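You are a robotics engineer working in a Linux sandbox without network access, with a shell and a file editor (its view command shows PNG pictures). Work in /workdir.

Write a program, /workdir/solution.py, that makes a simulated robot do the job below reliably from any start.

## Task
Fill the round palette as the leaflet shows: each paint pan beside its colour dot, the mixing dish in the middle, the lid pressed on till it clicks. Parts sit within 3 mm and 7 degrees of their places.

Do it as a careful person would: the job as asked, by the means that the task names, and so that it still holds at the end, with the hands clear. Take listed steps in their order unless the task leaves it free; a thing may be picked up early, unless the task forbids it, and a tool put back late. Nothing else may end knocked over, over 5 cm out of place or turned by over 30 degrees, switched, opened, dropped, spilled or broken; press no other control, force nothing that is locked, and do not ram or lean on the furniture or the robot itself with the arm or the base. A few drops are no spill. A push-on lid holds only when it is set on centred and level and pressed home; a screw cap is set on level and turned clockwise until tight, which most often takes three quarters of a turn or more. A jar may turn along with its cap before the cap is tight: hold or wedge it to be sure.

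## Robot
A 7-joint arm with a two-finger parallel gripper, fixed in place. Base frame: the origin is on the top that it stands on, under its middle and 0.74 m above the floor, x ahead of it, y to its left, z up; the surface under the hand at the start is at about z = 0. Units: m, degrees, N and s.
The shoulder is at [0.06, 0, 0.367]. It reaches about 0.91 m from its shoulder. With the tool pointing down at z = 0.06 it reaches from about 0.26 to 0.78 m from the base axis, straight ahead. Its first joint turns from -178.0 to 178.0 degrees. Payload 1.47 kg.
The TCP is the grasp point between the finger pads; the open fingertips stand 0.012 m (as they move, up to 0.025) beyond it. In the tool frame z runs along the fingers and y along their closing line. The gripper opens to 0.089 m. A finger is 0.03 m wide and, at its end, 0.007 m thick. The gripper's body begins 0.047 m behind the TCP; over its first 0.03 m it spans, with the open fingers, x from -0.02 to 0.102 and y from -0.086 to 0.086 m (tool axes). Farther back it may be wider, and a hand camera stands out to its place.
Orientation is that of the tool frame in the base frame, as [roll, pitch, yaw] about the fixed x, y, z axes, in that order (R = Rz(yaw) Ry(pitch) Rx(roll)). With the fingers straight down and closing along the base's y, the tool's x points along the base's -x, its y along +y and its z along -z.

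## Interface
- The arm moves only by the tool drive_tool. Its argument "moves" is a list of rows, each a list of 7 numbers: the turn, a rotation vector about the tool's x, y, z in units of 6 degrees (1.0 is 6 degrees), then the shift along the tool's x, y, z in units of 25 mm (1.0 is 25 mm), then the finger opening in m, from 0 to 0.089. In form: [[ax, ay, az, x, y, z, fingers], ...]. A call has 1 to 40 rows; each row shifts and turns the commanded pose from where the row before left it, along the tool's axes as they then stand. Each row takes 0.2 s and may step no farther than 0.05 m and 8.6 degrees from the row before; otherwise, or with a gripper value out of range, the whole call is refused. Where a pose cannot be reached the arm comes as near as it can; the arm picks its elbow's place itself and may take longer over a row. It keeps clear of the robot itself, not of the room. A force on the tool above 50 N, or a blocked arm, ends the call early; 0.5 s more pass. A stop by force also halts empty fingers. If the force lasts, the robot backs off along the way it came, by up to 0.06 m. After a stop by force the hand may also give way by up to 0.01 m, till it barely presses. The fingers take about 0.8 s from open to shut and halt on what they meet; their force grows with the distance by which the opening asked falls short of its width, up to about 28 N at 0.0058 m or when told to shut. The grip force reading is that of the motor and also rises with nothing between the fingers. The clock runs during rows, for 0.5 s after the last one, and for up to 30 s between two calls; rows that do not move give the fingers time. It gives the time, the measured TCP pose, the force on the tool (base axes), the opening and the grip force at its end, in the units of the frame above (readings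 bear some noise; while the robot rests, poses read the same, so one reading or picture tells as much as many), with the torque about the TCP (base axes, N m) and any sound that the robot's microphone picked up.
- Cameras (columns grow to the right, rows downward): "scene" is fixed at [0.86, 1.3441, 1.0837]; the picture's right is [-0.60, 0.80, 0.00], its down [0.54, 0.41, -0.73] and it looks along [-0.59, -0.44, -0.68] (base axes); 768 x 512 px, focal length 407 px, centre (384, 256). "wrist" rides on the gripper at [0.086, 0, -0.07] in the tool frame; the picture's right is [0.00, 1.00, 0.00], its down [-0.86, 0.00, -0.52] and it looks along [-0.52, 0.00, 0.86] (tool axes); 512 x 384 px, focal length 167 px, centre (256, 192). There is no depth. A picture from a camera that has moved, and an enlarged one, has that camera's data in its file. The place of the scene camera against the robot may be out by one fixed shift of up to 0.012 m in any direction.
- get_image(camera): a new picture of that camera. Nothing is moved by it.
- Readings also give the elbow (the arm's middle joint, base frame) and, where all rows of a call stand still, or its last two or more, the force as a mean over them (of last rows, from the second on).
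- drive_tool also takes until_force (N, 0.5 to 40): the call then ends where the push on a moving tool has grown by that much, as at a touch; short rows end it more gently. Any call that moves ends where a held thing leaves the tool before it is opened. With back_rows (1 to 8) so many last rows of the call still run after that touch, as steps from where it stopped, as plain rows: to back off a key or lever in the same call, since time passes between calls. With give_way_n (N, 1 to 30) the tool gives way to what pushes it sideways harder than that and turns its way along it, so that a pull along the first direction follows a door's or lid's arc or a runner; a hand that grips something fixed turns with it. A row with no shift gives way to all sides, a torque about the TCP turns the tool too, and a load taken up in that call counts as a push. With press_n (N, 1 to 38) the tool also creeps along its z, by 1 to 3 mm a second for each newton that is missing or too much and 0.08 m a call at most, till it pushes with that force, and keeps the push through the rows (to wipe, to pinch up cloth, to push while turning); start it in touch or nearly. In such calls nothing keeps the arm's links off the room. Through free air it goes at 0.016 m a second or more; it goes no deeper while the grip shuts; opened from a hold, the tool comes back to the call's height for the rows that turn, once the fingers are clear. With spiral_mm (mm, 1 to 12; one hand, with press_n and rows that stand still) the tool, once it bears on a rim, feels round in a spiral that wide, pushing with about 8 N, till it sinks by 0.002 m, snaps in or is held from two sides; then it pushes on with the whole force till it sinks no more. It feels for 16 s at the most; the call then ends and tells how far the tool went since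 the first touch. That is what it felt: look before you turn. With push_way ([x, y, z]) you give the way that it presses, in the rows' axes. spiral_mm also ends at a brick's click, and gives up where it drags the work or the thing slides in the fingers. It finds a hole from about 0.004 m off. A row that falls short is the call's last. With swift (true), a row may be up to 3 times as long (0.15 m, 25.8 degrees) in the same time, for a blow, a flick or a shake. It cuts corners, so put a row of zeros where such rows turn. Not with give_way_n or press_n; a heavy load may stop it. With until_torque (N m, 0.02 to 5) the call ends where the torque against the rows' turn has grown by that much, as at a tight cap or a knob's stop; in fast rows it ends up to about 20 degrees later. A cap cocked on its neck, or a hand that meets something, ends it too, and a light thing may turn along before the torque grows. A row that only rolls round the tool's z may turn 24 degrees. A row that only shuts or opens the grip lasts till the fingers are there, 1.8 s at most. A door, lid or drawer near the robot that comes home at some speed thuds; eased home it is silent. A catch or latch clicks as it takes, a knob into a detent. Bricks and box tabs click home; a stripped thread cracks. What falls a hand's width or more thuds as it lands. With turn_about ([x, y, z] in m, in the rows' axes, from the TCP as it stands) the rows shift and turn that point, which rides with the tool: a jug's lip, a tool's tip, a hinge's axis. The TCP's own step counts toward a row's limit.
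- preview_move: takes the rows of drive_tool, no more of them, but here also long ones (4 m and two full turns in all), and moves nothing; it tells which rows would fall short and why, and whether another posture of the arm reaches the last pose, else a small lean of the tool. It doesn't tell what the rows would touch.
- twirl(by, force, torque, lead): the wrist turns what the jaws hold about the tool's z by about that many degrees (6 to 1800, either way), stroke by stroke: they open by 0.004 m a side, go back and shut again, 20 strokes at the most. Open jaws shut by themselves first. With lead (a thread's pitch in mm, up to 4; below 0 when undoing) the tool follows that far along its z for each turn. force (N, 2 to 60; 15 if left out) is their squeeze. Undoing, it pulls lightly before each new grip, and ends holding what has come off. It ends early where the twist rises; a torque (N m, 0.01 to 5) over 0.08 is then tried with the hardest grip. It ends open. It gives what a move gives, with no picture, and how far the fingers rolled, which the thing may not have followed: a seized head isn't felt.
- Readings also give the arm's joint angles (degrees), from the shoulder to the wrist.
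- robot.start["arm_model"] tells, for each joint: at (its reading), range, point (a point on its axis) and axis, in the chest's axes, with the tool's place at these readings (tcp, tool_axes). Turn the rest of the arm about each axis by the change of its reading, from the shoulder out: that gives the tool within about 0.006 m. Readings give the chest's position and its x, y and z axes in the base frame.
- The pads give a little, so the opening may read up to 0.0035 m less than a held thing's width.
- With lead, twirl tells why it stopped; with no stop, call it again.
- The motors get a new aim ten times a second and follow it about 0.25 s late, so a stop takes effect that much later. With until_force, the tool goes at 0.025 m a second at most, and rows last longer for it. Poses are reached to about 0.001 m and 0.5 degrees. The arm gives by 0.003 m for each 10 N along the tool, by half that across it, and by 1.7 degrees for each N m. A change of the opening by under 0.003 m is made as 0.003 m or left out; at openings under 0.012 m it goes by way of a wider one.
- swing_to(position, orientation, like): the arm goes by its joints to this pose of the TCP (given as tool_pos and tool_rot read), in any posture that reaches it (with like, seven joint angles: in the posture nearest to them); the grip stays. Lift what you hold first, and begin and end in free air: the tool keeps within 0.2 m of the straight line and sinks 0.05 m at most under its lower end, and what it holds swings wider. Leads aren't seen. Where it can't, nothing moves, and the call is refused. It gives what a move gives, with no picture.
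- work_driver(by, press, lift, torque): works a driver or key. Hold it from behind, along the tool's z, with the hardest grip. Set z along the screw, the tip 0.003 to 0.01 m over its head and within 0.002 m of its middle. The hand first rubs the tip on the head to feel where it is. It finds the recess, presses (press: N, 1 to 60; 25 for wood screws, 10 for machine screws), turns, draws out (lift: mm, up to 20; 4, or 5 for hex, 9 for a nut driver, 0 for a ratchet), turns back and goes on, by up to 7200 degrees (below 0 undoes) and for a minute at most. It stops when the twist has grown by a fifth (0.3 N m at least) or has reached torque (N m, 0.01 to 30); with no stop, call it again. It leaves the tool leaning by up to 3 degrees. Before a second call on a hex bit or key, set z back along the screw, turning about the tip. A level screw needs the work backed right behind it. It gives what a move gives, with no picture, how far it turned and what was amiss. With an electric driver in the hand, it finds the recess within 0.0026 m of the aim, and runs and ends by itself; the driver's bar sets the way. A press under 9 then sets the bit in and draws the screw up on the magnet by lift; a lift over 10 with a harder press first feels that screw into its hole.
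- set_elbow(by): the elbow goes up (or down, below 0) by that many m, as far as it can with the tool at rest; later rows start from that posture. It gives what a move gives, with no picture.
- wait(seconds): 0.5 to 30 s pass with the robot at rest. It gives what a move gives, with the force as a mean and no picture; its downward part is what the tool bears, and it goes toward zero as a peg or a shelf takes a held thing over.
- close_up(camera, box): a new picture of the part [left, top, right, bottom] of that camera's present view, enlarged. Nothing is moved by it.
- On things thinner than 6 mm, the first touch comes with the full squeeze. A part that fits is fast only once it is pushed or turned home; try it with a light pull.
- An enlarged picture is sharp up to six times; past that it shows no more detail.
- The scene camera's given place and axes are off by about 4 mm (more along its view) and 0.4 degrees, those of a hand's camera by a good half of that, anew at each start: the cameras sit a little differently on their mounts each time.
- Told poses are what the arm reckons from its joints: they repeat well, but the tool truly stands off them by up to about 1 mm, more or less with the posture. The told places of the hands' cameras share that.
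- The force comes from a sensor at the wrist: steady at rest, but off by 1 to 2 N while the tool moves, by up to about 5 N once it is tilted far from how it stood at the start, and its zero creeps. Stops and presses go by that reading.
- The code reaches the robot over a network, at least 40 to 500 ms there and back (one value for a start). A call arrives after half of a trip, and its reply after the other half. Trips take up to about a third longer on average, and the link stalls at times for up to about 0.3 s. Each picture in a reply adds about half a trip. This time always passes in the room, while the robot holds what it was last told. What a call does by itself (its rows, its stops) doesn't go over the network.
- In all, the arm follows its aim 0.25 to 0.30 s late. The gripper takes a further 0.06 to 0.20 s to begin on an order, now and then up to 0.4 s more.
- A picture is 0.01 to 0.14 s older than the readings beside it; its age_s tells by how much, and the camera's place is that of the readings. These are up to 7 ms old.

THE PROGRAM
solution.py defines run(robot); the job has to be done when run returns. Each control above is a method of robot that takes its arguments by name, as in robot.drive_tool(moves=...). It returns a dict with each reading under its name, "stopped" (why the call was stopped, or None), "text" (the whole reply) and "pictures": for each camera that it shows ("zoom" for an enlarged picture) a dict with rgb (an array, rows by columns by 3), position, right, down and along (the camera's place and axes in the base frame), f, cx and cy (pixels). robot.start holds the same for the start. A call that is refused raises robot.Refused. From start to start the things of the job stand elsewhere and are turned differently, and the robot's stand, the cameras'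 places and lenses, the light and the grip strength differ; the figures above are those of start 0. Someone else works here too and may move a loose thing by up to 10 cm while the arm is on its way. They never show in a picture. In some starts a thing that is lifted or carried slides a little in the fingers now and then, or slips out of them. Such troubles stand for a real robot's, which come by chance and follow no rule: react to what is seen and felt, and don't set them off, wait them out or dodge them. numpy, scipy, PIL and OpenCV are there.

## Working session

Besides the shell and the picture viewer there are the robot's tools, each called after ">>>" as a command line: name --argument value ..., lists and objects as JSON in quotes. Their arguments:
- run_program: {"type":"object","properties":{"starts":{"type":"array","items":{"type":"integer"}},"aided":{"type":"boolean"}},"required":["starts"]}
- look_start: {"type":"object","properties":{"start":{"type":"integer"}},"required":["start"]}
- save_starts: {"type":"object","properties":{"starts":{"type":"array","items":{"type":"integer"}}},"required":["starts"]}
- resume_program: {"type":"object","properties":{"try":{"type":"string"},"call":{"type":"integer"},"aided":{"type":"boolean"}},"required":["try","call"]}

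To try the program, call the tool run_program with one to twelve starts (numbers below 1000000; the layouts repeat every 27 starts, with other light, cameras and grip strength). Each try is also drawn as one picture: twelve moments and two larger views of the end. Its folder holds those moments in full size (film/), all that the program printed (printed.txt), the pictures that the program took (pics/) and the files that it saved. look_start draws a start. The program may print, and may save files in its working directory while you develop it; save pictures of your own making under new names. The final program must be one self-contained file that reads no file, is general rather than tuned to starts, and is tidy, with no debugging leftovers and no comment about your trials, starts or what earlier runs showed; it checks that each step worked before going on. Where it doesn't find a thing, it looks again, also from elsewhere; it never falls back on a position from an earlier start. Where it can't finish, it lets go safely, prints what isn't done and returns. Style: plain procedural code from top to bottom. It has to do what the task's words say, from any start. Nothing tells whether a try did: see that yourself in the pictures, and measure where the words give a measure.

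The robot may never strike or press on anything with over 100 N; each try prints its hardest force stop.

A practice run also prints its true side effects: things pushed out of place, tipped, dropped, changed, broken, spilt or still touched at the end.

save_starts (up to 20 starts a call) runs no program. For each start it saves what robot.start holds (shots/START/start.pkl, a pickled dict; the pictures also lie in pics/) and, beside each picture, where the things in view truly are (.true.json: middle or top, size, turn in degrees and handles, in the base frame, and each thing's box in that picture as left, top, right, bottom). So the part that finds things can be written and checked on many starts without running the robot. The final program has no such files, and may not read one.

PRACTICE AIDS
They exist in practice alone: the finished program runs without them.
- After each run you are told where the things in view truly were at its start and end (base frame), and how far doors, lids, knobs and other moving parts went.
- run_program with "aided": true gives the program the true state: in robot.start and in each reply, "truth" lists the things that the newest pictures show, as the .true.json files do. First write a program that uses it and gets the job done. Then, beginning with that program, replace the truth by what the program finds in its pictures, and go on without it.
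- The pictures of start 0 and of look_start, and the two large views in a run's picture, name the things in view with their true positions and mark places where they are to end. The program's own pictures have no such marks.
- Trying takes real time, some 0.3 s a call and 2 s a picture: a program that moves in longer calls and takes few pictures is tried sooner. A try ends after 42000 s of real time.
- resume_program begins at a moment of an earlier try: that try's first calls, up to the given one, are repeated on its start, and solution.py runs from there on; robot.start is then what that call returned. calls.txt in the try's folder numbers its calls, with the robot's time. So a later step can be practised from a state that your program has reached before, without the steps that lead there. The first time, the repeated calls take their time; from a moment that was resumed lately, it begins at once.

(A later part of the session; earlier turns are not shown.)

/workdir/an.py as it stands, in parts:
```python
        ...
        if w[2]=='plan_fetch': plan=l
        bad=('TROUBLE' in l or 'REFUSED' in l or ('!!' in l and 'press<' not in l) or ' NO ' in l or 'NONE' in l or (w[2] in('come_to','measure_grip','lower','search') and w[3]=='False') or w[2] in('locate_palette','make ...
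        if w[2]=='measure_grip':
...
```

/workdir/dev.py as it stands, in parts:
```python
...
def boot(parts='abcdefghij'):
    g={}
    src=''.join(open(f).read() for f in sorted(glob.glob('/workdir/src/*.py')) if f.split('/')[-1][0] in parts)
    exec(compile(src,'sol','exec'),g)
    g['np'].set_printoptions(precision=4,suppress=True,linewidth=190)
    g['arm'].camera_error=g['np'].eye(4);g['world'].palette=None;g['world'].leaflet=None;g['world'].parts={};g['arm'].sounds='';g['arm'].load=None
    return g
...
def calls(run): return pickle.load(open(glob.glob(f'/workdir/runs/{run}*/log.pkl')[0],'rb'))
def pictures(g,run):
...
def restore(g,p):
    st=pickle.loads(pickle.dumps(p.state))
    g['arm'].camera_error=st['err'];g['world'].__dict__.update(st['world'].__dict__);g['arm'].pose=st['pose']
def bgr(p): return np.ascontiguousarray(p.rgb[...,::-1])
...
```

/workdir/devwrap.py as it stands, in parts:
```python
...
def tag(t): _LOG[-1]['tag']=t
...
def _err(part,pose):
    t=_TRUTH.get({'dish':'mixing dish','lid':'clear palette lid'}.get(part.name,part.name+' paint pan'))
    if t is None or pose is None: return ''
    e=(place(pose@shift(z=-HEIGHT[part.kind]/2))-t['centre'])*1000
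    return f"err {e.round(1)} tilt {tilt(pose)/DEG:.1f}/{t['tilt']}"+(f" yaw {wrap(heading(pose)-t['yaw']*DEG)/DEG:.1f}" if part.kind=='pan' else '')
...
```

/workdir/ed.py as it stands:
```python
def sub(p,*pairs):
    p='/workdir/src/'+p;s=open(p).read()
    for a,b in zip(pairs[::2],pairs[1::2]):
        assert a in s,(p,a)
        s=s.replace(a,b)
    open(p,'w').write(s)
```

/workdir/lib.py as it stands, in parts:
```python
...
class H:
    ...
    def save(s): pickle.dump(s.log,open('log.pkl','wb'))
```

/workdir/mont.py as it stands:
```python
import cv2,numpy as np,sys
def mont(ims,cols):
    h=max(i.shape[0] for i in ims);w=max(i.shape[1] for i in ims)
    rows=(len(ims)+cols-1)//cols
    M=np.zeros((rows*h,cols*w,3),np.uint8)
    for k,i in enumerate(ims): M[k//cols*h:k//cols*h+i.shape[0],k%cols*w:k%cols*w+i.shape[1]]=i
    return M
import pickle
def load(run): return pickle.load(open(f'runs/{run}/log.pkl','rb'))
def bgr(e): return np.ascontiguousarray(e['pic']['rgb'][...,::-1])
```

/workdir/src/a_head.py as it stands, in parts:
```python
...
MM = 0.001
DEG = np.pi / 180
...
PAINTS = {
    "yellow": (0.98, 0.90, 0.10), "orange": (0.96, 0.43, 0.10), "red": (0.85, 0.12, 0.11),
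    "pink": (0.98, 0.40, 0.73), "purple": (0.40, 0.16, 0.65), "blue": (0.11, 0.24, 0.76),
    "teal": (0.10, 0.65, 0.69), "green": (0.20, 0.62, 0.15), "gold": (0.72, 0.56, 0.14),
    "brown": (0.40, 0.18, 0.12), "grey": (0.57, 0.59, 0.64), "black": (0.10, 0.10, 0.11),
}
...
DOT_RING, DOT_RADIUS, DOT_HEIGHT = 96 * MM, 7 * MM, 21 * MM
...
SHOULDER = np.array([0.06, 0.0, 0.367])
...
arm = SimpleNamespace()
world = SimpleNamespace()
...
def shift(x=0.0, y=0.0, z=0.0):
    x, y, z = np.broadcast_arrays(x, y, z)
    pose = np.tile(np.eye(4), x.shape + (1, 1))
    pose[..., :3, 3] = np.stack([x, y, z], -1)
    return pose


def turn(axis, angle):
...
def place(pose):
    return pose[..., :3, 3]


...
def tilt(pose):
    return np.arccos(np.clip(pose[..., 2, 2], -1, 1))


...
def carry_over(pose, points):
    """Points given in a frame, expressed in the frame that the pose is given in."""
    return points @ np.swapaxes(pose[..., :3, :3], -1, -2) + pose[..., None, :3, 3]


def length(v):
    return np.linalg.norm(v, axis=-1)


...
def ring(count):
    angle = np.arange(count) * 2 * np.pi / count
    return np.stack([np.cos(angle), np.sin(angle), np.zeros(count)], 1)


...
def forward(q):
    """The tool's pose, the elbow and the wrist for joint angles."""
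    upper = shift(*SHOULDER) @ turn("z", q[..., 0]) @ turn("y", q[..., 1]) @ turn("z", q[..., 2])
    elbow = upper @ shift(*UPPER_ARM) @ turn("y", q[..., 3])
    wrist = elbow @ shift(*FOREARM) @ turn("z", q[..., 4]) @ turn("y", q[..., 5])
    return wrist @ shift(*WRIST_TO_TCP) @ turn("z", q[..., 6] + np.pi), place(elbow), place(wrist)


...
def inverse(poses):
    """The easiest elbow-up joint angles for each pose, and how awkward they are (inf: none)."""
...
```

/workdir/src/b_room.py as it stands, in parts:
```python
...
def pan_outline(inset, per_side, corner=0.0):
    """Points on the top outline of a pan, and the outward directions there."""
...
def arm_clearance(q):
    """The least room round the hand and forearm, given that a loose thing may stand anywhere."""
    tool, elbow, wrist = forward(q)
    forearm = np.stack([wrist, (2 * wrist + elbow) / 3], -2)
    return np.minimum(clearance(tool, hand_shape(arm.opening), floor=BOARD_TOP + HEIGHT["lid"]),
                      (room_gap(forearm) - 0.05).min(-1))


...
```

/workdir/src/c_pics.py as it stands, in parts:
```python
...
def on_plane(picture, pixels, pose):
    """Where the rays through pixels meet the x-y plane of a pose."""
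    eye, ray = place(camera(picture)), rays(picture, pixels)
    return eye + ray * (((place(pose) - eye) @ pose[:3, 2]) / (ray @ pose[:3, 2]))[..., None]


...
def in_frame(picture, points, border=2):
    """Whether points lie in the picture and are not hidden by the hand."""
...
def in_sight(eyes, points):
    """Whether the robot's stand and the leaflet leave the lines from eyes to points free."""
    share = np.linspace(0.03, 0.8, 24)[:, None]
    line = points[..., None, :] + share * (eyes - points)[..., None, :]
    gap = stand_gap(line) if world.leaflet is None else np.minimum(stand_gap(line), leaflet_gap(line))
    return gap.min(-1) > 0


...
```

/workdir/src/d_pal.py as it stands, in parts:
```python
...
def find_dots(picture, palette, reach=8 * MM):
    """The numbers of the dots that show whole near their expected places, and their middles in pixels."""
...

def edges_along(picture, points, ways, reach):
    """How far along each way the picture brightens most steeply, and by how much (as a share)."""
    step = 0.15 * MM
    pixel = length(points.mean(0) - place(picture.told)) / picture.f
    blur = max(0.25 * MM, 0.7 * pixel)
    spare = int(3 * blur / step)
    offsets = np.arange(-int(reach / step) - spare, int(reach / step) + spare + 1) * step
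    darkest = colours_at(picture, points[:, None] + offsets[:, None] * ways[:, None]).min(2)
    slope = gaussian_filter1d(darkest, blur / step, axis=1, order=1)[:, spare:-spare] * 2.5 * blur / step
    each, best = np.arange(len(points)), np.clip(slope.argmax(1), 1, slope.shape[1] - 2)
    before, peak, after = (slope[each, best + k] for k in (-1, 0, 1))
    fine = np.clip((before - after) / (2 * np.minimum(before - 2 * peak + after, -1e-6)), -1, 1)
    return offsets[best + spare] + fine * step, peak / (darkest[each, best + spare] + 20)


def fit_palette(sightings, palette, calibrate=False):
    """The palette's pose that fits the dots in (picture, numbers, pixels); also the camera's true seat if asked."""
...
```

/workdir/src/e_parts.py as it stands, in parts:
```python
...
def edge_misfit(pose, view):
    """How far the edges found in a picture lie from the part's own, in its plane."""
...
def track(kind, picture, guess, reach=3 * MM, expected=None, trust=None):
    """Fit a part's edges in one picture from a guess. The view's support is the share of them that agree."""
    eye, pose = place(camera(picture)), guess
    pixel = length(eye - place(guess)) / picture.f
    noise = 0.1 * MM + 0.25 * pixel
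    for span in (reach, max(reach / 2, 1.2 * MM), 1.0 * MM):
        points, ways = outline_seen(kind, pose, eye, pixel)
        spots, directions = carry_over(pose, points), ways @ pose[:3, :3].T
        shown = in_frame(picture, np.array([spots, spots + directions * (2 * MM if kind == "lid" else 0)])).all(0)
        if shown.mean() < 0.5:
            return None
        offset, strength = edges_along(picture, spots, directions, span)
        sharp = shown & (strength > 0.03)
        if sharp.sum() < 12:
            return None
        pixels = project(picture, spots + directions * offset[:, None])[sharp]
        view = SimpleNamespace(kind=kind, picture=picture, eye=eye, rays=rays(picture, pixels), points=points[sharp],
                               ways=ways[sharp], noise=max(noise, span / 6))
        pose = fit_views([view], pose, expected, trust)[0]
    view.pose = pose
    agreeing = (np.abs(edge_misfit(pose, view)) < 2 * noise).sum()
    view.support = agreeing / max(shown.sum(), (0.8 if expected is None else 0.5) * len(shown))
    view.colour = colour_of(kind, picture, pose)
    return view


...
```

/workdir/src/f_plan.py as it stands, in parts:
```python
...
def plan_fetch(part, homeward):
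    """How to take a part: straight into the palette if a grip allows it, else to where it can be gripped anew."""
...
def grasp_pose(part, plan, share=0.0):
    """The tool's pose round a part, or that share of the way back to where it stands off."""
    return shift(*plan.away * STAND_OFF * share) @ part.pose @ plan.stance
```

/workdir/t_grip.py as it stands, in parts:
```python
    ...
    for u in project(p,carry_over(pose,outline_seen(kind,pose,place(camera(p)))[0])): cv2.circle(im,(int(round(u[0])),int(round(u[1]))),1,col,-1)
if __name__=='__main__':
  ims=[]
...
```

View /workdir/m1.png

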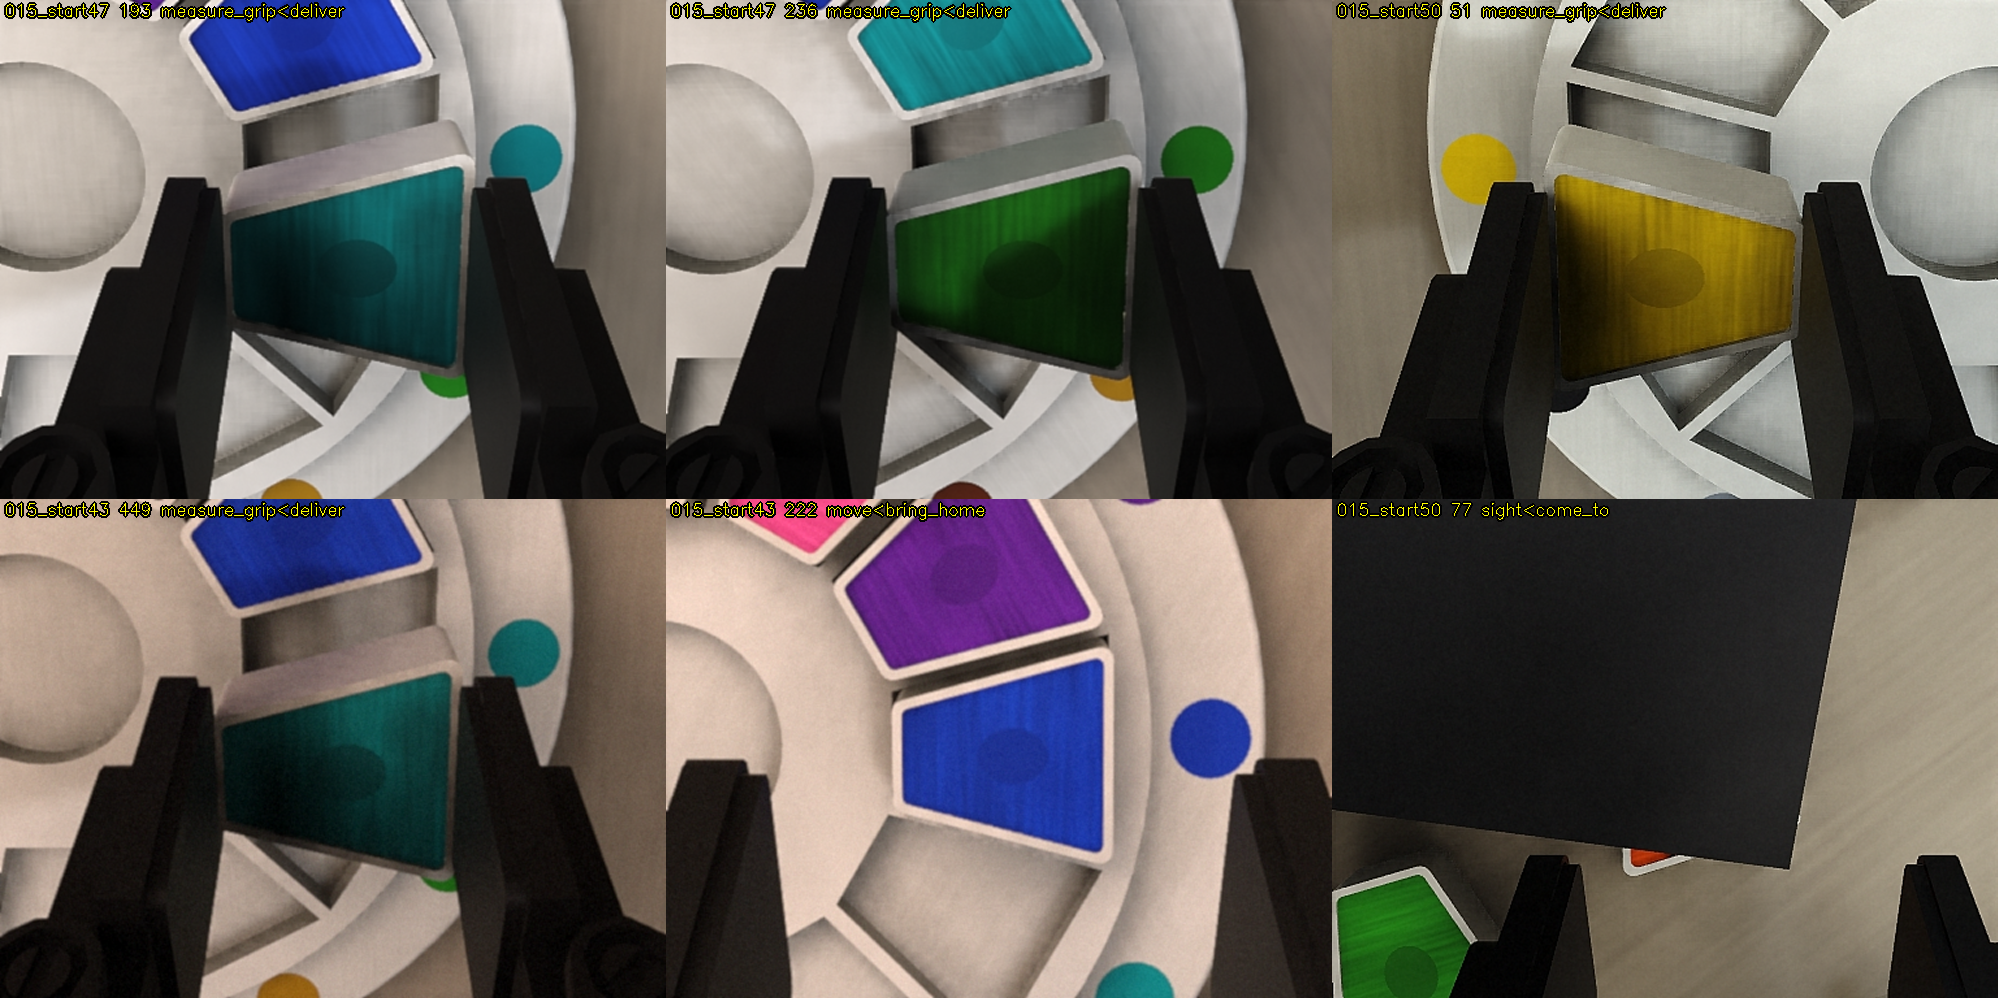

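```bash
cd /workdir && python3 - <<'E'
from ed import sub
sub('d_pal.py','''def edges_along(picture, points, ways, reach):
    """How far along each way the picture brightens most steeply, and by how much (as a share)."""
''','''def edges_along(picture, points, ways, reach, first=False):
    """How far along each way the picture brightens most steeply (or first does so clearly), and by what share."""
''','''    each, best = np.arange(len(points)), np.clip(slope.argmax(1), 1, slope.shape[1] - 2)
''','''    each, best = np.arange(len(points)), np.clip(slope.argmax(1), 1, slope.shape[1] - 2)
    if first:
        share = (slope / (darkest[:, spare:-spare] + 20))[:, 1:-1]
        clear = ((slope[:, 1:-1] > slope[:, :-2]) & (slope[:, 1:-1] >= slope[:, 2:])
                 & (share > np.clip(0.4 * share.max(1, keepdims=True), 0.1, 0.22)))
        best = np.where(clear.any(1), clear.argmax(1) + 1, best)
''')
sub('e_parts.py','edges_along(picture, spots, directions, span)','edges_along(picture, spots, directions, span, first=kind == "pan")')
E
cat > t_bias.py <<'E'
from dev import *
g=boot();globals().update(g)
def tname(n): return n.replace(' paint pan','')
def samples(run):
    for p in pictures(g,run):
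        if not p.tag.startswith(('sight','move<','look_at<search','look_at<insp','measure_grip')): continue
        restore(g,p)
        for n,t in p.T.items():
            if 'pan' not in n or t['tilt']: continue
            z={.018:.026,.029:.037,.009:.017}.get(t['centre'][2])
            if z is None: continue
            pose=shift(*t['centre'][:2],z)@turn('z',t['yaw']*DEG)
            if in_frame(p,carry_over(pose,pan_outline(0,4)[0])).all() and in_sight(place(p.told),place(pose)): yield p,tname(n),pose
if __name__=='__main__':
  rows=[]
  for r,run in enumerate(sys.argv[1:]):
    for p,n,pose in samples(run):
        v=track('pan',p,pose,3*MM,pose,np.array([1,1,.01*MM,.01*DEG,.01*DEG,1]))
        if v is None or v.support<.7: continue
        v.points=v.points.copy();eye=carry_over(np.linalg.inv(v.pose),v.eye[None])[0];d=length(eye);pixel=d/p.f
        res=(edge_misfit(v.pose,v)-pixel/2)/MM   # against the plain rim
        sides=[np.median(res[(v.ways@w)>.99]) if ((v.ways@w)>.99).sum()>4 else np.nan for w in pan_outline(0,1)[1]]
        lean=np.abs(eye[:2]/eye[2])
        rows.append([r,list(PAINTS).index(n),pixel/MM,d,(sides[0]+sides[2])/2,(sides[1]+sides[3])/2,lean[1],lean[0],p.f/166.6])
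  R=np.array(rows);R=R[np.isfinite(R).all(1)];np.save('bias.npy',R)
E
python3 t_bias.py 014 015_start50 015_start47 015_start36 015_start43; python3 - <<'E'
import numpy as np
np.set_printoptions(precision=2,suppress=True,linewidth=170)
R=np.load('/workdir/bias.npy');print(len(R))
for r in range(5):
    S=R[R[:,0]==r]
    y=np.r_[S[:,4],S[:,5]];pix=np.r_[S[:,2],S[:,2]];lean=np.r_[S[:,6],S[:,7]];isx=np.r_[0*S[:,0],0*S[:,0]+1]
    A=np.c_[1-isx,isx,pix,lean];c=np.linalg.lstsq(A,y,rcond=None)[0]
    res=y-A@c;col=np.r_[S[:,1],S[:,1]]
    print(r,len(S),'ends,sides,pixel,lean',c,'sd',res.std().round(3),'by colour',np.array([res[col==k].mean() for k in range(12)]))
    print('     by pixel',[(lo,round(y[(pix>lo)&(pix<=hi)].mean(),2)) for lo,hi in ((0,.25),(.25,.4),(.4,.6),(.6,.9),(.9,2)) if ((pix>lo)&(pix<=hi)).any()])
E
```

```text
910
0 151 ends,sides,pixel,lean [-0.05 -0.03 -0.34  0.04] sd 0.068 by colour [ 0.01  0.   -0.02  0.04 -0.03 -0.02 -0.01 -0.03  0.   -0.02  0.06 -0.02]
     by pixel [(0, np.float64(-0.16)), (0.25, np.float64(-0.16)), (0.4, np.float64(-0.19)), (0.6, np.float64(-0.23)), (0.9, np.float64(-0.47))]
1 124 ends,sides,pixel,lean [-0.05  0.   -0.26 -0.08] sd 0.085 by colour [ 0.   -0.03  0.01  0.02 -0.03  0.01  0.02  0.03  0.03  0.    0.02 -0.02]
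     by pixel [(0, np.float64(-0.1)), (0.25, np.float64(-0.24)), (0.4, np.float64(-0.12)), (0.6, np.float64(-0.22)), (0.9, np.float64(-0.32))]
2 168 ends,sides,pixel,lean [ 0.    0.03 -0.61  0.03] sd 0.095 by colour [-0.03  0.03 -0.04  0.05 -0.03 -0.05 -0.02 -0.01  0.03 -0.01  0.09 -0.04]
     by pixel [(0, np.float64(-0.18)), (0.25, np.float64(-0.16)), (0.4, np.float64(-0.27)), (0.6, np.float64(-0.32)), (0.9, np.float64(-0.71))]
3 188 ends,sides,pixel,lean [-0.14 -0.1  -0.46  0.02] sd 0.071 by colour [-0.   -0.   -0.04  0.03 -0.03 -0.    0.02 -0.01  0.   -0.05  0.12 -0.01]
     by pixel [(0, np.float64(-0.24)), (0.25, np.float64(-0.29)), (0.4, np.float64(-0.34)), (0.6, np.float64(-0.4)), (0.9, np.float64(-0.64))]
4 279 ends,sides,pixel,lean [-0.12 -0.09 -0.72  0.1 ] sd 0.106 by colour [-0.03  0.   -0.01  0.05 -0.03 -0.07 -0.09  0.05  0.05  0.02  0.18 -0.04]
     by pixel [(0, np.float64(-0.3)), (0.25, np.float64(-0.33)), (0.4, np.float64(-0.44)), (0.6, np.float64(-0.5)), (0.9, np.float64(-0.9))]
```

```bash
cd /workdir && python3 - <<'E'
from dev import *
g=boot();globals().update(g)
R=np.load('bias.npy')
for r,run in enumerate(['014','015_start50','015_start47','015_start36','015_start43']):
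    P=pictures(g,run);last=[p for p in P if p.tag.startswith('look_at<search')][0];restore(g,last);out=[]
    for p in P:
        if not p.tag.startswith('look_at<calib'): continue
        n,px=find_dots(p,world.palette);mid=on_plane(p,px,world.palette)
        for k,m in zip(n,mid):
            o,s=edges_along(p,m+ring(24)*DOT_RADIUS,ring(24),1.5*MM)
            out.append([length(m-place(p.told))/p.f/MM,np.median(o)/MM])
    out=np.array(out);S=R[R[:,0]==r];y=(S[:,4]+S[:,5])/2
    near=S[:,2]<.45
    print(run,'dots pixel',out[:,0].mean().round(2),'offset',np.median(out[:,1]).round(3),'| pans near',np.median(y[near]).round(3),'k',np.median(y/(S[:,2]+.25)).round(2),'sd',(y-np.median(y/(S[:,2]+.25))*(S[:,2]+.25)).std().round(3))
E
```

```text
014 dots pixel 0.73 offset 0.118 | pans near -0.174 k -0.28 sd 0.067
015_start50 dots pixel 0.69 offset 0.172 | pans near -0.112 k -0.22 sd 0.073
015_start47 dots pixel 0.73 offset -0.003 | pans near -0.212 k -0.38 sd 0.111
015_start36 dots pixel 0.71 offset 0.007 | pans near -0.279 k -0.46 sd 0.068
015_start43 dots pixel 0.73 offset -0.123 | pans near -0.35 k -0.61 sd 0.106
```

```bash
cd /workdir && python3 - <<'E'
from dev import *
g=boot();globals().update(g)
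run='015_start36';L=calls(run);P=pictures(g,run)
for i in range(196,211): print(i,L[i]['tag'],L[i]['r'].get('tool_pos'),L[i]['r'].get('tool_rot'),L[i]['r'].get('joint angles'))
p=[p for p in P if p.i==208][0];restore(g,p);arm.opening=.047;arm.q=np.array(L[209]['r']['joint angles'])*DEG
print(arm_clearance(arm.q[None]))
for n,q in world.parts.items(): print(n,place(q.pose).round(3),round(tilt(q.pose)/DEG),len(q.views),q.seated,end=' | ')
pl=plan_fetch(world.parts['teal'],True);goal=inverse(grasp_pose(world.parts['teal'],pl,1.)[None])[0][0];print(goal/DEG)
print((arm_clearance(np.linspace(arm.q,goal,40))*1000).round())
def aloft(q, shoulder, elbow):
    bearing = np.arctan2(*(place(forward(q)[0]) - SHOULDER)[1::-1])
    return np.array([bearing, shoulder * DEG, 0, elbow * DEG, 0, (180 - shoulder - elbow) * DEG, q[6]])
print((arm_clearance(np.linspace(arm.q,aloft(arm.q,5,125),40))*1000).round())
for p in P:
    q=p.state['world'].parts['green']
    if q.pose is not None and place(q.pose)[0]>.6: print('ghost since before',p.i);break
prev=[x for x in P if x.i<p.i][-1];cv2.imwrite('m1.png',bgr(prev));print(prev.i,prev.tag)
E
```

```text
196 take<move [0.6216, 0.0475, 0.046] [-179.9, -24.9, 104.8] [-5.4, 49.0, 3.4, 94.6, 28.7, 48.3, -129.4]
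197 set_fingers<take [0.6216, 0.0475, 0.0462] [-179.9, -24.9, 104.8] [-5.4, 49.0, 3.4, 94.6, 28.7, 48.3, -129.4]
198 carry<take [0.6209, 0.0475, 0.0851] [-179.8, -24.9, 104.8] [-5.5, 44.0, 3.2, 96.2, 27.7, 51.5, -127.5]
199 carry<deliver [0.3886, 0.0406, 0.087] [-179.8, -25.0, -105.3] [100.0, 61.2, -71.1, 142.0, 54.5, 51.2, 87.9]
200 measure_grip<deliver None None None
201 locate_palette<deliver None None None
202 carry<lower [0.3874, 0.0409, 0.0881] [-179.8, -25.0, -104.8] [100.5, 61.0, -71.4, 142.4, 54.4, 51.0, 87.6]
203 lower<deliver [0.3876, 0.0403, 0.0671] [-179.8, -25.0, -104.8] [97.7, 62.0, -67.1, 141.5, 57.1, 48.6, 87.1]
204 lower<deliver [0.3877, 0.041, 0.0567] [-180.0, -24.9, -104.8] [96.4, 62.6, -65.0, 140.8, 58.4, 47.6, 86.9]
205 set_fingers<let_go [0.3876, 0.041, 0.0557] [-179.5, -25.2, -105.0] [96.6, 62.9, -64.7, 140.8, 58.6, 47.3, 87.4]
206 withdraw<deliver [0.3877, 0.0404, 0.1467] [-179.4, -25.1, -105.0] [107.5, 59.4, -83.6, 143.8, 46.6, 57.7, 88.7]
207 locate_palette<move None None None
208 move<bring_home None None None
209 set_fingers<come_to [0.3878, 0.0406, 0.1462] [-179.5, -25.2, -105.0] [107.4, 59.4, -83.5, 143.6, 46.6, 57.8, 88.7]
210 set_fingers<come_to [0.3878, 0.0406, 0.1462] [-179.5, -25.2, -105.0] [107.4, 59.4, -83.5, 143.6, 46.6, 57.8, 88.7]
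[0.0613]
yellow [ 0.486 -0.02   0.035] 0 1 True | orange [ 0.459 -0.034  0.034] 0 1 True | red [ 0.428 -0.034  0.035] 0 1 True | pink [ 0.402 -0.02   0.035] 0 1 True | purple [0.388 0.007 0.034] 0 1 True | blue [0.387 0.038 0.036] 0 0 False | teal [0.575 0.285 0.026] 0 2 False | green [ 0.686 -0.323  0.021] 8 1 False | gold [0.55  0.128 0.026] 0 3 False | brown [0.666 0.303 0.026] 0 2 False | grey [ 0.115 -0.151  0.026] 0 1 False | black [0.756 0.086 0.02 ] 23 1 False | dish [0.82  0.223 0.031] 21 1 False | lid [ 0.296 -0.19   0.056] 0 2 False | [ 20.6772  32.077    3.974  110.8484  40.7648  30.3015 -93.8333]
[ 61.  51.  40.  30.  20.  10.   1.  -8. -17. -25. -32. -39. -45. -52. -58. -63. -68. -72. -75. -77. -77. -78. -77. -75. -76. -75. -73. -69. -65. -59. -52. -45. -38. -29. -18.  -7.   6.
  20.  35.  51.]
[ 61.  52.  42.  33.  24.  16.   9.   2.  -4. -10. -14. -18. -22. -24. -26. -28. -28. -28. -27. -25. -22. -19. -15. -10.  -4.   2.  10.  18.  26.  36.  46.  56.  68.  80.  93. 106. 120.
 135. 151. 166.]
ghost since before 40
38 look_at<search
```

View /workdir/m1.png

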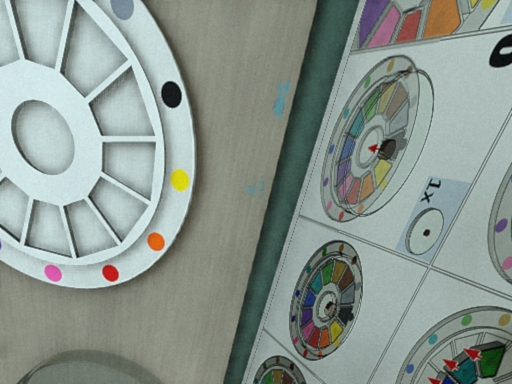

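```bash
cd /workdir && python3 an.py 015_start36 262 440 | grep -v "in_place.* False \[ *-\?[0-9]\{2,\}" | cut -c1-200 | head -60; python3 an.py 015_start36 548 590 | cut -c1-170; python3 an.py 015_start50 540 560; python3 - <<'E'
from dev import *
for run,idx,name in (('015_start47',(219,220,221,222,223,224,225,260,261,262,263,264,265),'green'),):
    L=calls(run)
    for i in idx:
        r=L[i]['r'];t=L[i]['T'][name+' paint pan'];print(i,L[i]['tag'],r.get('time'),r.get('tool_pos'),r.get('opening'),t['centre'],t['tilt'],t['yaw'])
E
```

```text
== 015_start36
 262  461.8 come_to TROUBLE there is no clear way for the hand
 262  461.8 plan_fetch grey at [ 0.115 -0.151  0.026] pitch 45 cost 3.2 fits False along True skew True
 263  463.3 come_to TROUBLE there is no clear way for the hand
 263  463.3 plan_fetch grey at [ 0.115 -0.151  0.026] pitch -25 cost 3.2 fits False along False skew True
 264  464.7 come_to TROUBLE there is no clear way for the hand
 264  464.7 plan_fetch grey at [ 0.115 -0.151  0.026] pitch -25 cost 3.4 fits False along True skew True
 265  466.3 come_to TROUBLE there is no clear way for the hand
 265  466.3 plan_fetch grey at [ 0.115 -0.151  0.026] pitch 15 cost 3.8 fits False along False skew False
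 274  479.6 come_to TROUBLE it is not where it was
 277  483.6 search True calls 3
 277  483.6 plan_fetch grey at [ 0.115 -0.151  0.026] pitch -45 cost 3.8 fits False along True skew True
 282  493.9 come_to True err [0.1 0.4 0.4] tilt 0.2/0 yaw -0.5
 286  501.2 take opening 0.0372
 288  506.9 measure_grip False change [ 0.  0.  0.  0. -0.  0.] err [0.8 1.5 1. ] tilt 0.1/12 yaw -2.9
 291  513.9 lower False off [-0.2  0.3  4.8 -0.2  0.1  0.1] F [-0.2, 0.7, 0.2] stop
 295  520.2 measure_grip False change [ 0.  0.  0.  0. -0.  0.] err [1.3 0.8 0.1] tilt 0.3/12 yaw -3.2
 298  527.9 lower False off [ 0.1 -0.5  4.8  0.3  0.1 -0.1] F [0.0, 0.8, 1.0] stop
 302  533.3 measure_grip False change [ 0.  0.  0.  0. -0.  0.] err [ 1.5 -1.6  0.8] tilt 0.2/12 yaw -3.1
 305  540.4 lower False off [-0.8 -0.5  4.9 -0.2  0.3  0.3] F [-0.2, 0.6, 0.2] stop
 309  545.7 measure_grip False change [ 0.  0.  0.  0. -0.  0.] err [ 1.7 -0.8  0.1] tilt 0.8/12 yaw -3.0
 312  553.5 lower False off [-0.1  0.4  5.1 -0.1 -0.4  0. ] F [-0.3, 0.9, 0.4] stop
 315  561.0 deliver TROUBLE the hand is held up while it carries
 318  569.0 plan_fetch black at [0.756 0.086 0.02 ] pitch 25 cost 0.0 fits True along False skew False
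 327  584.1 come_to True err [0.7 1.1 1. ] tilt 23.6/22 yaw 0.1
 331  591.0 take opening 0.0361
 333  596.8 measure_grip True change [-0.  -0.3 -1.2 -0.1  2.  -0.4] err [-0.1  0.5 -0.5] tilt 2.2/2 yaw -0.4
 334  596.8 locate_palette True moved [-0.4  1.7  0.   0.   0.   0. ]
 337  604.0 lower True off [ 0.9  0.4 -0.3  0.  -0.1 -0. ] F [-1.7, 0.9, 2.5] 
 341  607.3 in_place black True [ 0.4  0.4 -2.1  0.8  0.1  0.2] err [ 0.5  0.6 -3. ] tilt 0.8/0 yaw 0.1
 347  616.0 inspect unseated ['red', 'blue', 'teal', 'green', 'gold', 'brown', 'grey']
 347  616.0 plan_fetch red at [ 0.445 -0.029  0.056] pitch 25 cost 0.2 fits True along False skew False
 350  620.9 come_to False err [ 0.2  1.1 -1.8] tilt 1.2/0 yaw 0.2
 350  620.9 plan_fetch red at [ 0.43  -0.033  0.036] pitch 25 cost 0.8 fits True along False skew False
 355  627.9 come_to True err [ 0.9  1.3 -1. ] tilt 2.0/0 yaw -0.3
 359  634.9 take opening 0.0365
 361  638.3 measure_grip True change [ 0.1 -0.8 -1.1  2.2 -0.1  0.2] err [ 1.2  1.7 -1.3] tilt 2.3/2 yaw 0.2
 362  638.3 locate_palette True moved [ 0.1  1.3  0.   0.   0.  -0. ]
 365  645.4 lower True off [-0.  -0.6 -0.7  0.1  0.1 -0.1] F [-1.9, 0.7, 2.9] 
 369  649.2 in_place red True [ 0.4 -0.6 -1.9  0.8  0.7  0.1] err [ 0.6  1.6 -2.8] tilt 1.0/0 yaw 0.1
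 369  649.2 plan_fetch blue at [0.388 0.04  0.035] pitch 55 cost 4.9 fits True along False skew False
 376  662.0 come_to True err [0.8 0.7 0.3] tilt 0.9/0 yaw 0.1
 380  669.6 take opening 0.0361
 382  673.0 measure_grip True change [-0.1 -0.5 -1.4  0.6 -0.5 -0.4] err [ 0.7  0.5 -0.9] tilt 0.7/1 yaw -0.5
 386  680.0 lower True off [-0.5  0.  -0.7  0.  -0.1 -0. ] F [-1.8, 0.3, 7.5] 
 390  683.9 in_place blue True [-0.3  0.1 -1.6  0.1 -0.  -0. ] err [ 1.5 -0.3 -2.5] tilt 0.1/0 yaw -0.1
 390  683.9 plan_fetch teal at [0.575 0.285 0.026] pitch 25 cost 0.9 fits False along False skew False
 396  699.8 come_to True err [ 1.1  0.6 -0.8] tilt 0.0/0 yaw 0.2
 400  706.3 take TROUBLE the fingers do not close on it
 401  708.4 plan_fetch teal at [0.575 0.285 0.026] pitch 35 cost 0.9 fits False along False skew False
 409  723.0 come_to True err [ 0.5  2.  -0.6] tilt 0.0/0 yaw -0.1
 412  726.8 !! set_fingers<take stopped in row 1: the held thing left the tool; the commanded pose is now the measured one None
 413  729.9 take TROUBLE the fingers do not close on it
 414  732.1 plan_fetch teal at [0.576 0.292 0.026] pitch -25 cost 1.0 fits False along False skew False
 422  746.8 come_to True err [ 0.8 -0.   0. ] tilt 0.0/0 yaw -0.5
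 426  752.6 !! carry<take stopped in row 5: the held thing left the tool; the commanded pose is now the measured one None
 426  754.2 take TROUBLE it has slipped out of the fingers
 430  759.5 search True calls 3
 430  759.5 plan_fetch teal at [0.581 0.297 0.026] pitch 25 cost 0.5 fits False along False skew False
 435  772.7 come_to True err [ 0.7  0.9 -0.3] tilt 0.0/0 yaw -0.6
== 015_start36
 556  981.3 come_to True err [0.2 0.9 0.5] tilt 0.1/0 yaw 0.4
 560  988.1 take TROUBLE the fingers do not close on it
 561  990.3 in_place brown False [-40.7 293.2  -9.6  -0.1  -0.   11.5] err [ 5.2 -1.1  0.5] tilt 0.1/0 yaw -2.6
 561  990.3 plan_fetch brown at [0.666 0.303 0.027] pitch 0 cost 0.7 fits False along False skew False
 566 1000.0 come_to True err [ 0.4  0.7 -0.5] tilt 0.0/0 yaw 0.1
 570 1006.8 take TROUBLE the fingers do not close on it
 571 1008.8 in_place brown False [-45.4 291.1 -10.6   0.    0.   14.2] err [ 5.4 -1.3 -0.5] tilt 0.0/0 yaw -1.9
 571 1008.8 plan_fetch brown at [0.661 0.305 0.026] pitch 15 cost 4.0 fits True along False skew False
 576 1015.9 come_to True err [ 0.9  0.7 -0.7] tilt 0.0/0 yaw -0.0
 580 1023.1 take opening 0.0361
 582 1026.5 measure_grip True change [ 0.2 -0.  -0.4  0.4 -0.1 -0.4] err [ 0.4  0.2 -0.5] tilt 0.4/0 yaw 0.4
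 583 1026.5 locate_palette True moved [ 0.5 -1.8  0.   0.   0.  -0.1]
 586 1033.6 lower True off [ 0.4  0.4  1.1 -0.3  0.1  0.2] F [-2.3, -1.0, 7.1] 
 590 1037.4 in_place brown True [ 0.3  0.2 -2.1 -0.1  0.2  0.2] err [ 1.1  0.3 -3. ] tilt 0.2/0 yaw 0.1
 590 1037.4 plan_fetch grey at [ 0.276 -0.318  0.031] pitch 25 cost 0.2 fits True along False skew False
== 015_start50
 542 1100.9 lower True off [ 0.2  0.9 -0.2 -0.1 -0.2  0. ] F [-1.5, 1.7, 4.2] 
 546 1105.0 in_place black True [ 0.   0.2 -1.4  0.3 -0.2  0.1] err [ 1.  -0.1 -0.7] tilt 0.4/0 yaw -0.3
 547 1108.2 inspect TROUBLE the camera cannot get a view
219 set_fingers<take 375.5 [0.0343, -0.203, 0.0427] 0.0357 [0.04, -0.188, 0.018] 0 159.0
220 carry<take 377.2 [0.0345, -0.2026, 0.0828] 0.0357 [0.04, -0.188, 0.058] 0 159.0
221 carry<deliver 379.2 [0.1464, -0.2021, 0.0843] 0.0273 [0.103, -0.213, 0.018] 0 -163.0
222 withdraw<back_off 381.2 [0.1465, -0.2016, 0.1746] 0.0273 [0.103, -0.213, 0.018] 0 -163.0
223 set_fingers<search 383.0 [0.1466, -0.2018, 0.1746] 0.0878 [0.103, -0.213, 0.018] 0 -163.0
224 swing<look_at 384.4 [0.1276, -0.2557, 0.2351] 0.0878 [0.103, -0.213, 0.018] 0 -163.0
225 look_at<search None None None [0.103, -0.213, 0.018] 0 -163.0
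260 set_fingers<take 450.7 [0.4567, -0.1834, 0.0469] 0.036 [0.459, -0.179, 0.018] 0 59.0
261 carry<take 452.6 [0.4573, -0.1827, 0.0887] 0.036 [0.46, -0.178, 0.059] 0 59.0
262 carry<deliver 456.4 [0.4605, -0.3272, 0.1476] 0.0269 [0.472, -0.322, 0.018] 0 -6.0
263 set_fingers<search 458.1 [0.4609, -0.3275, 0.1476] 0.0878 [0.472, -0.322, 0.018] 0 -6.0
264 swing<look_at 460.0 [0.3995, -0.2984, 0.2354] 0.0878 [0.472, -0.322, 0.018] 0 -6.0
265 look_at<search None None None [0.472, -0.322, 0.018] 0 -6.0
```

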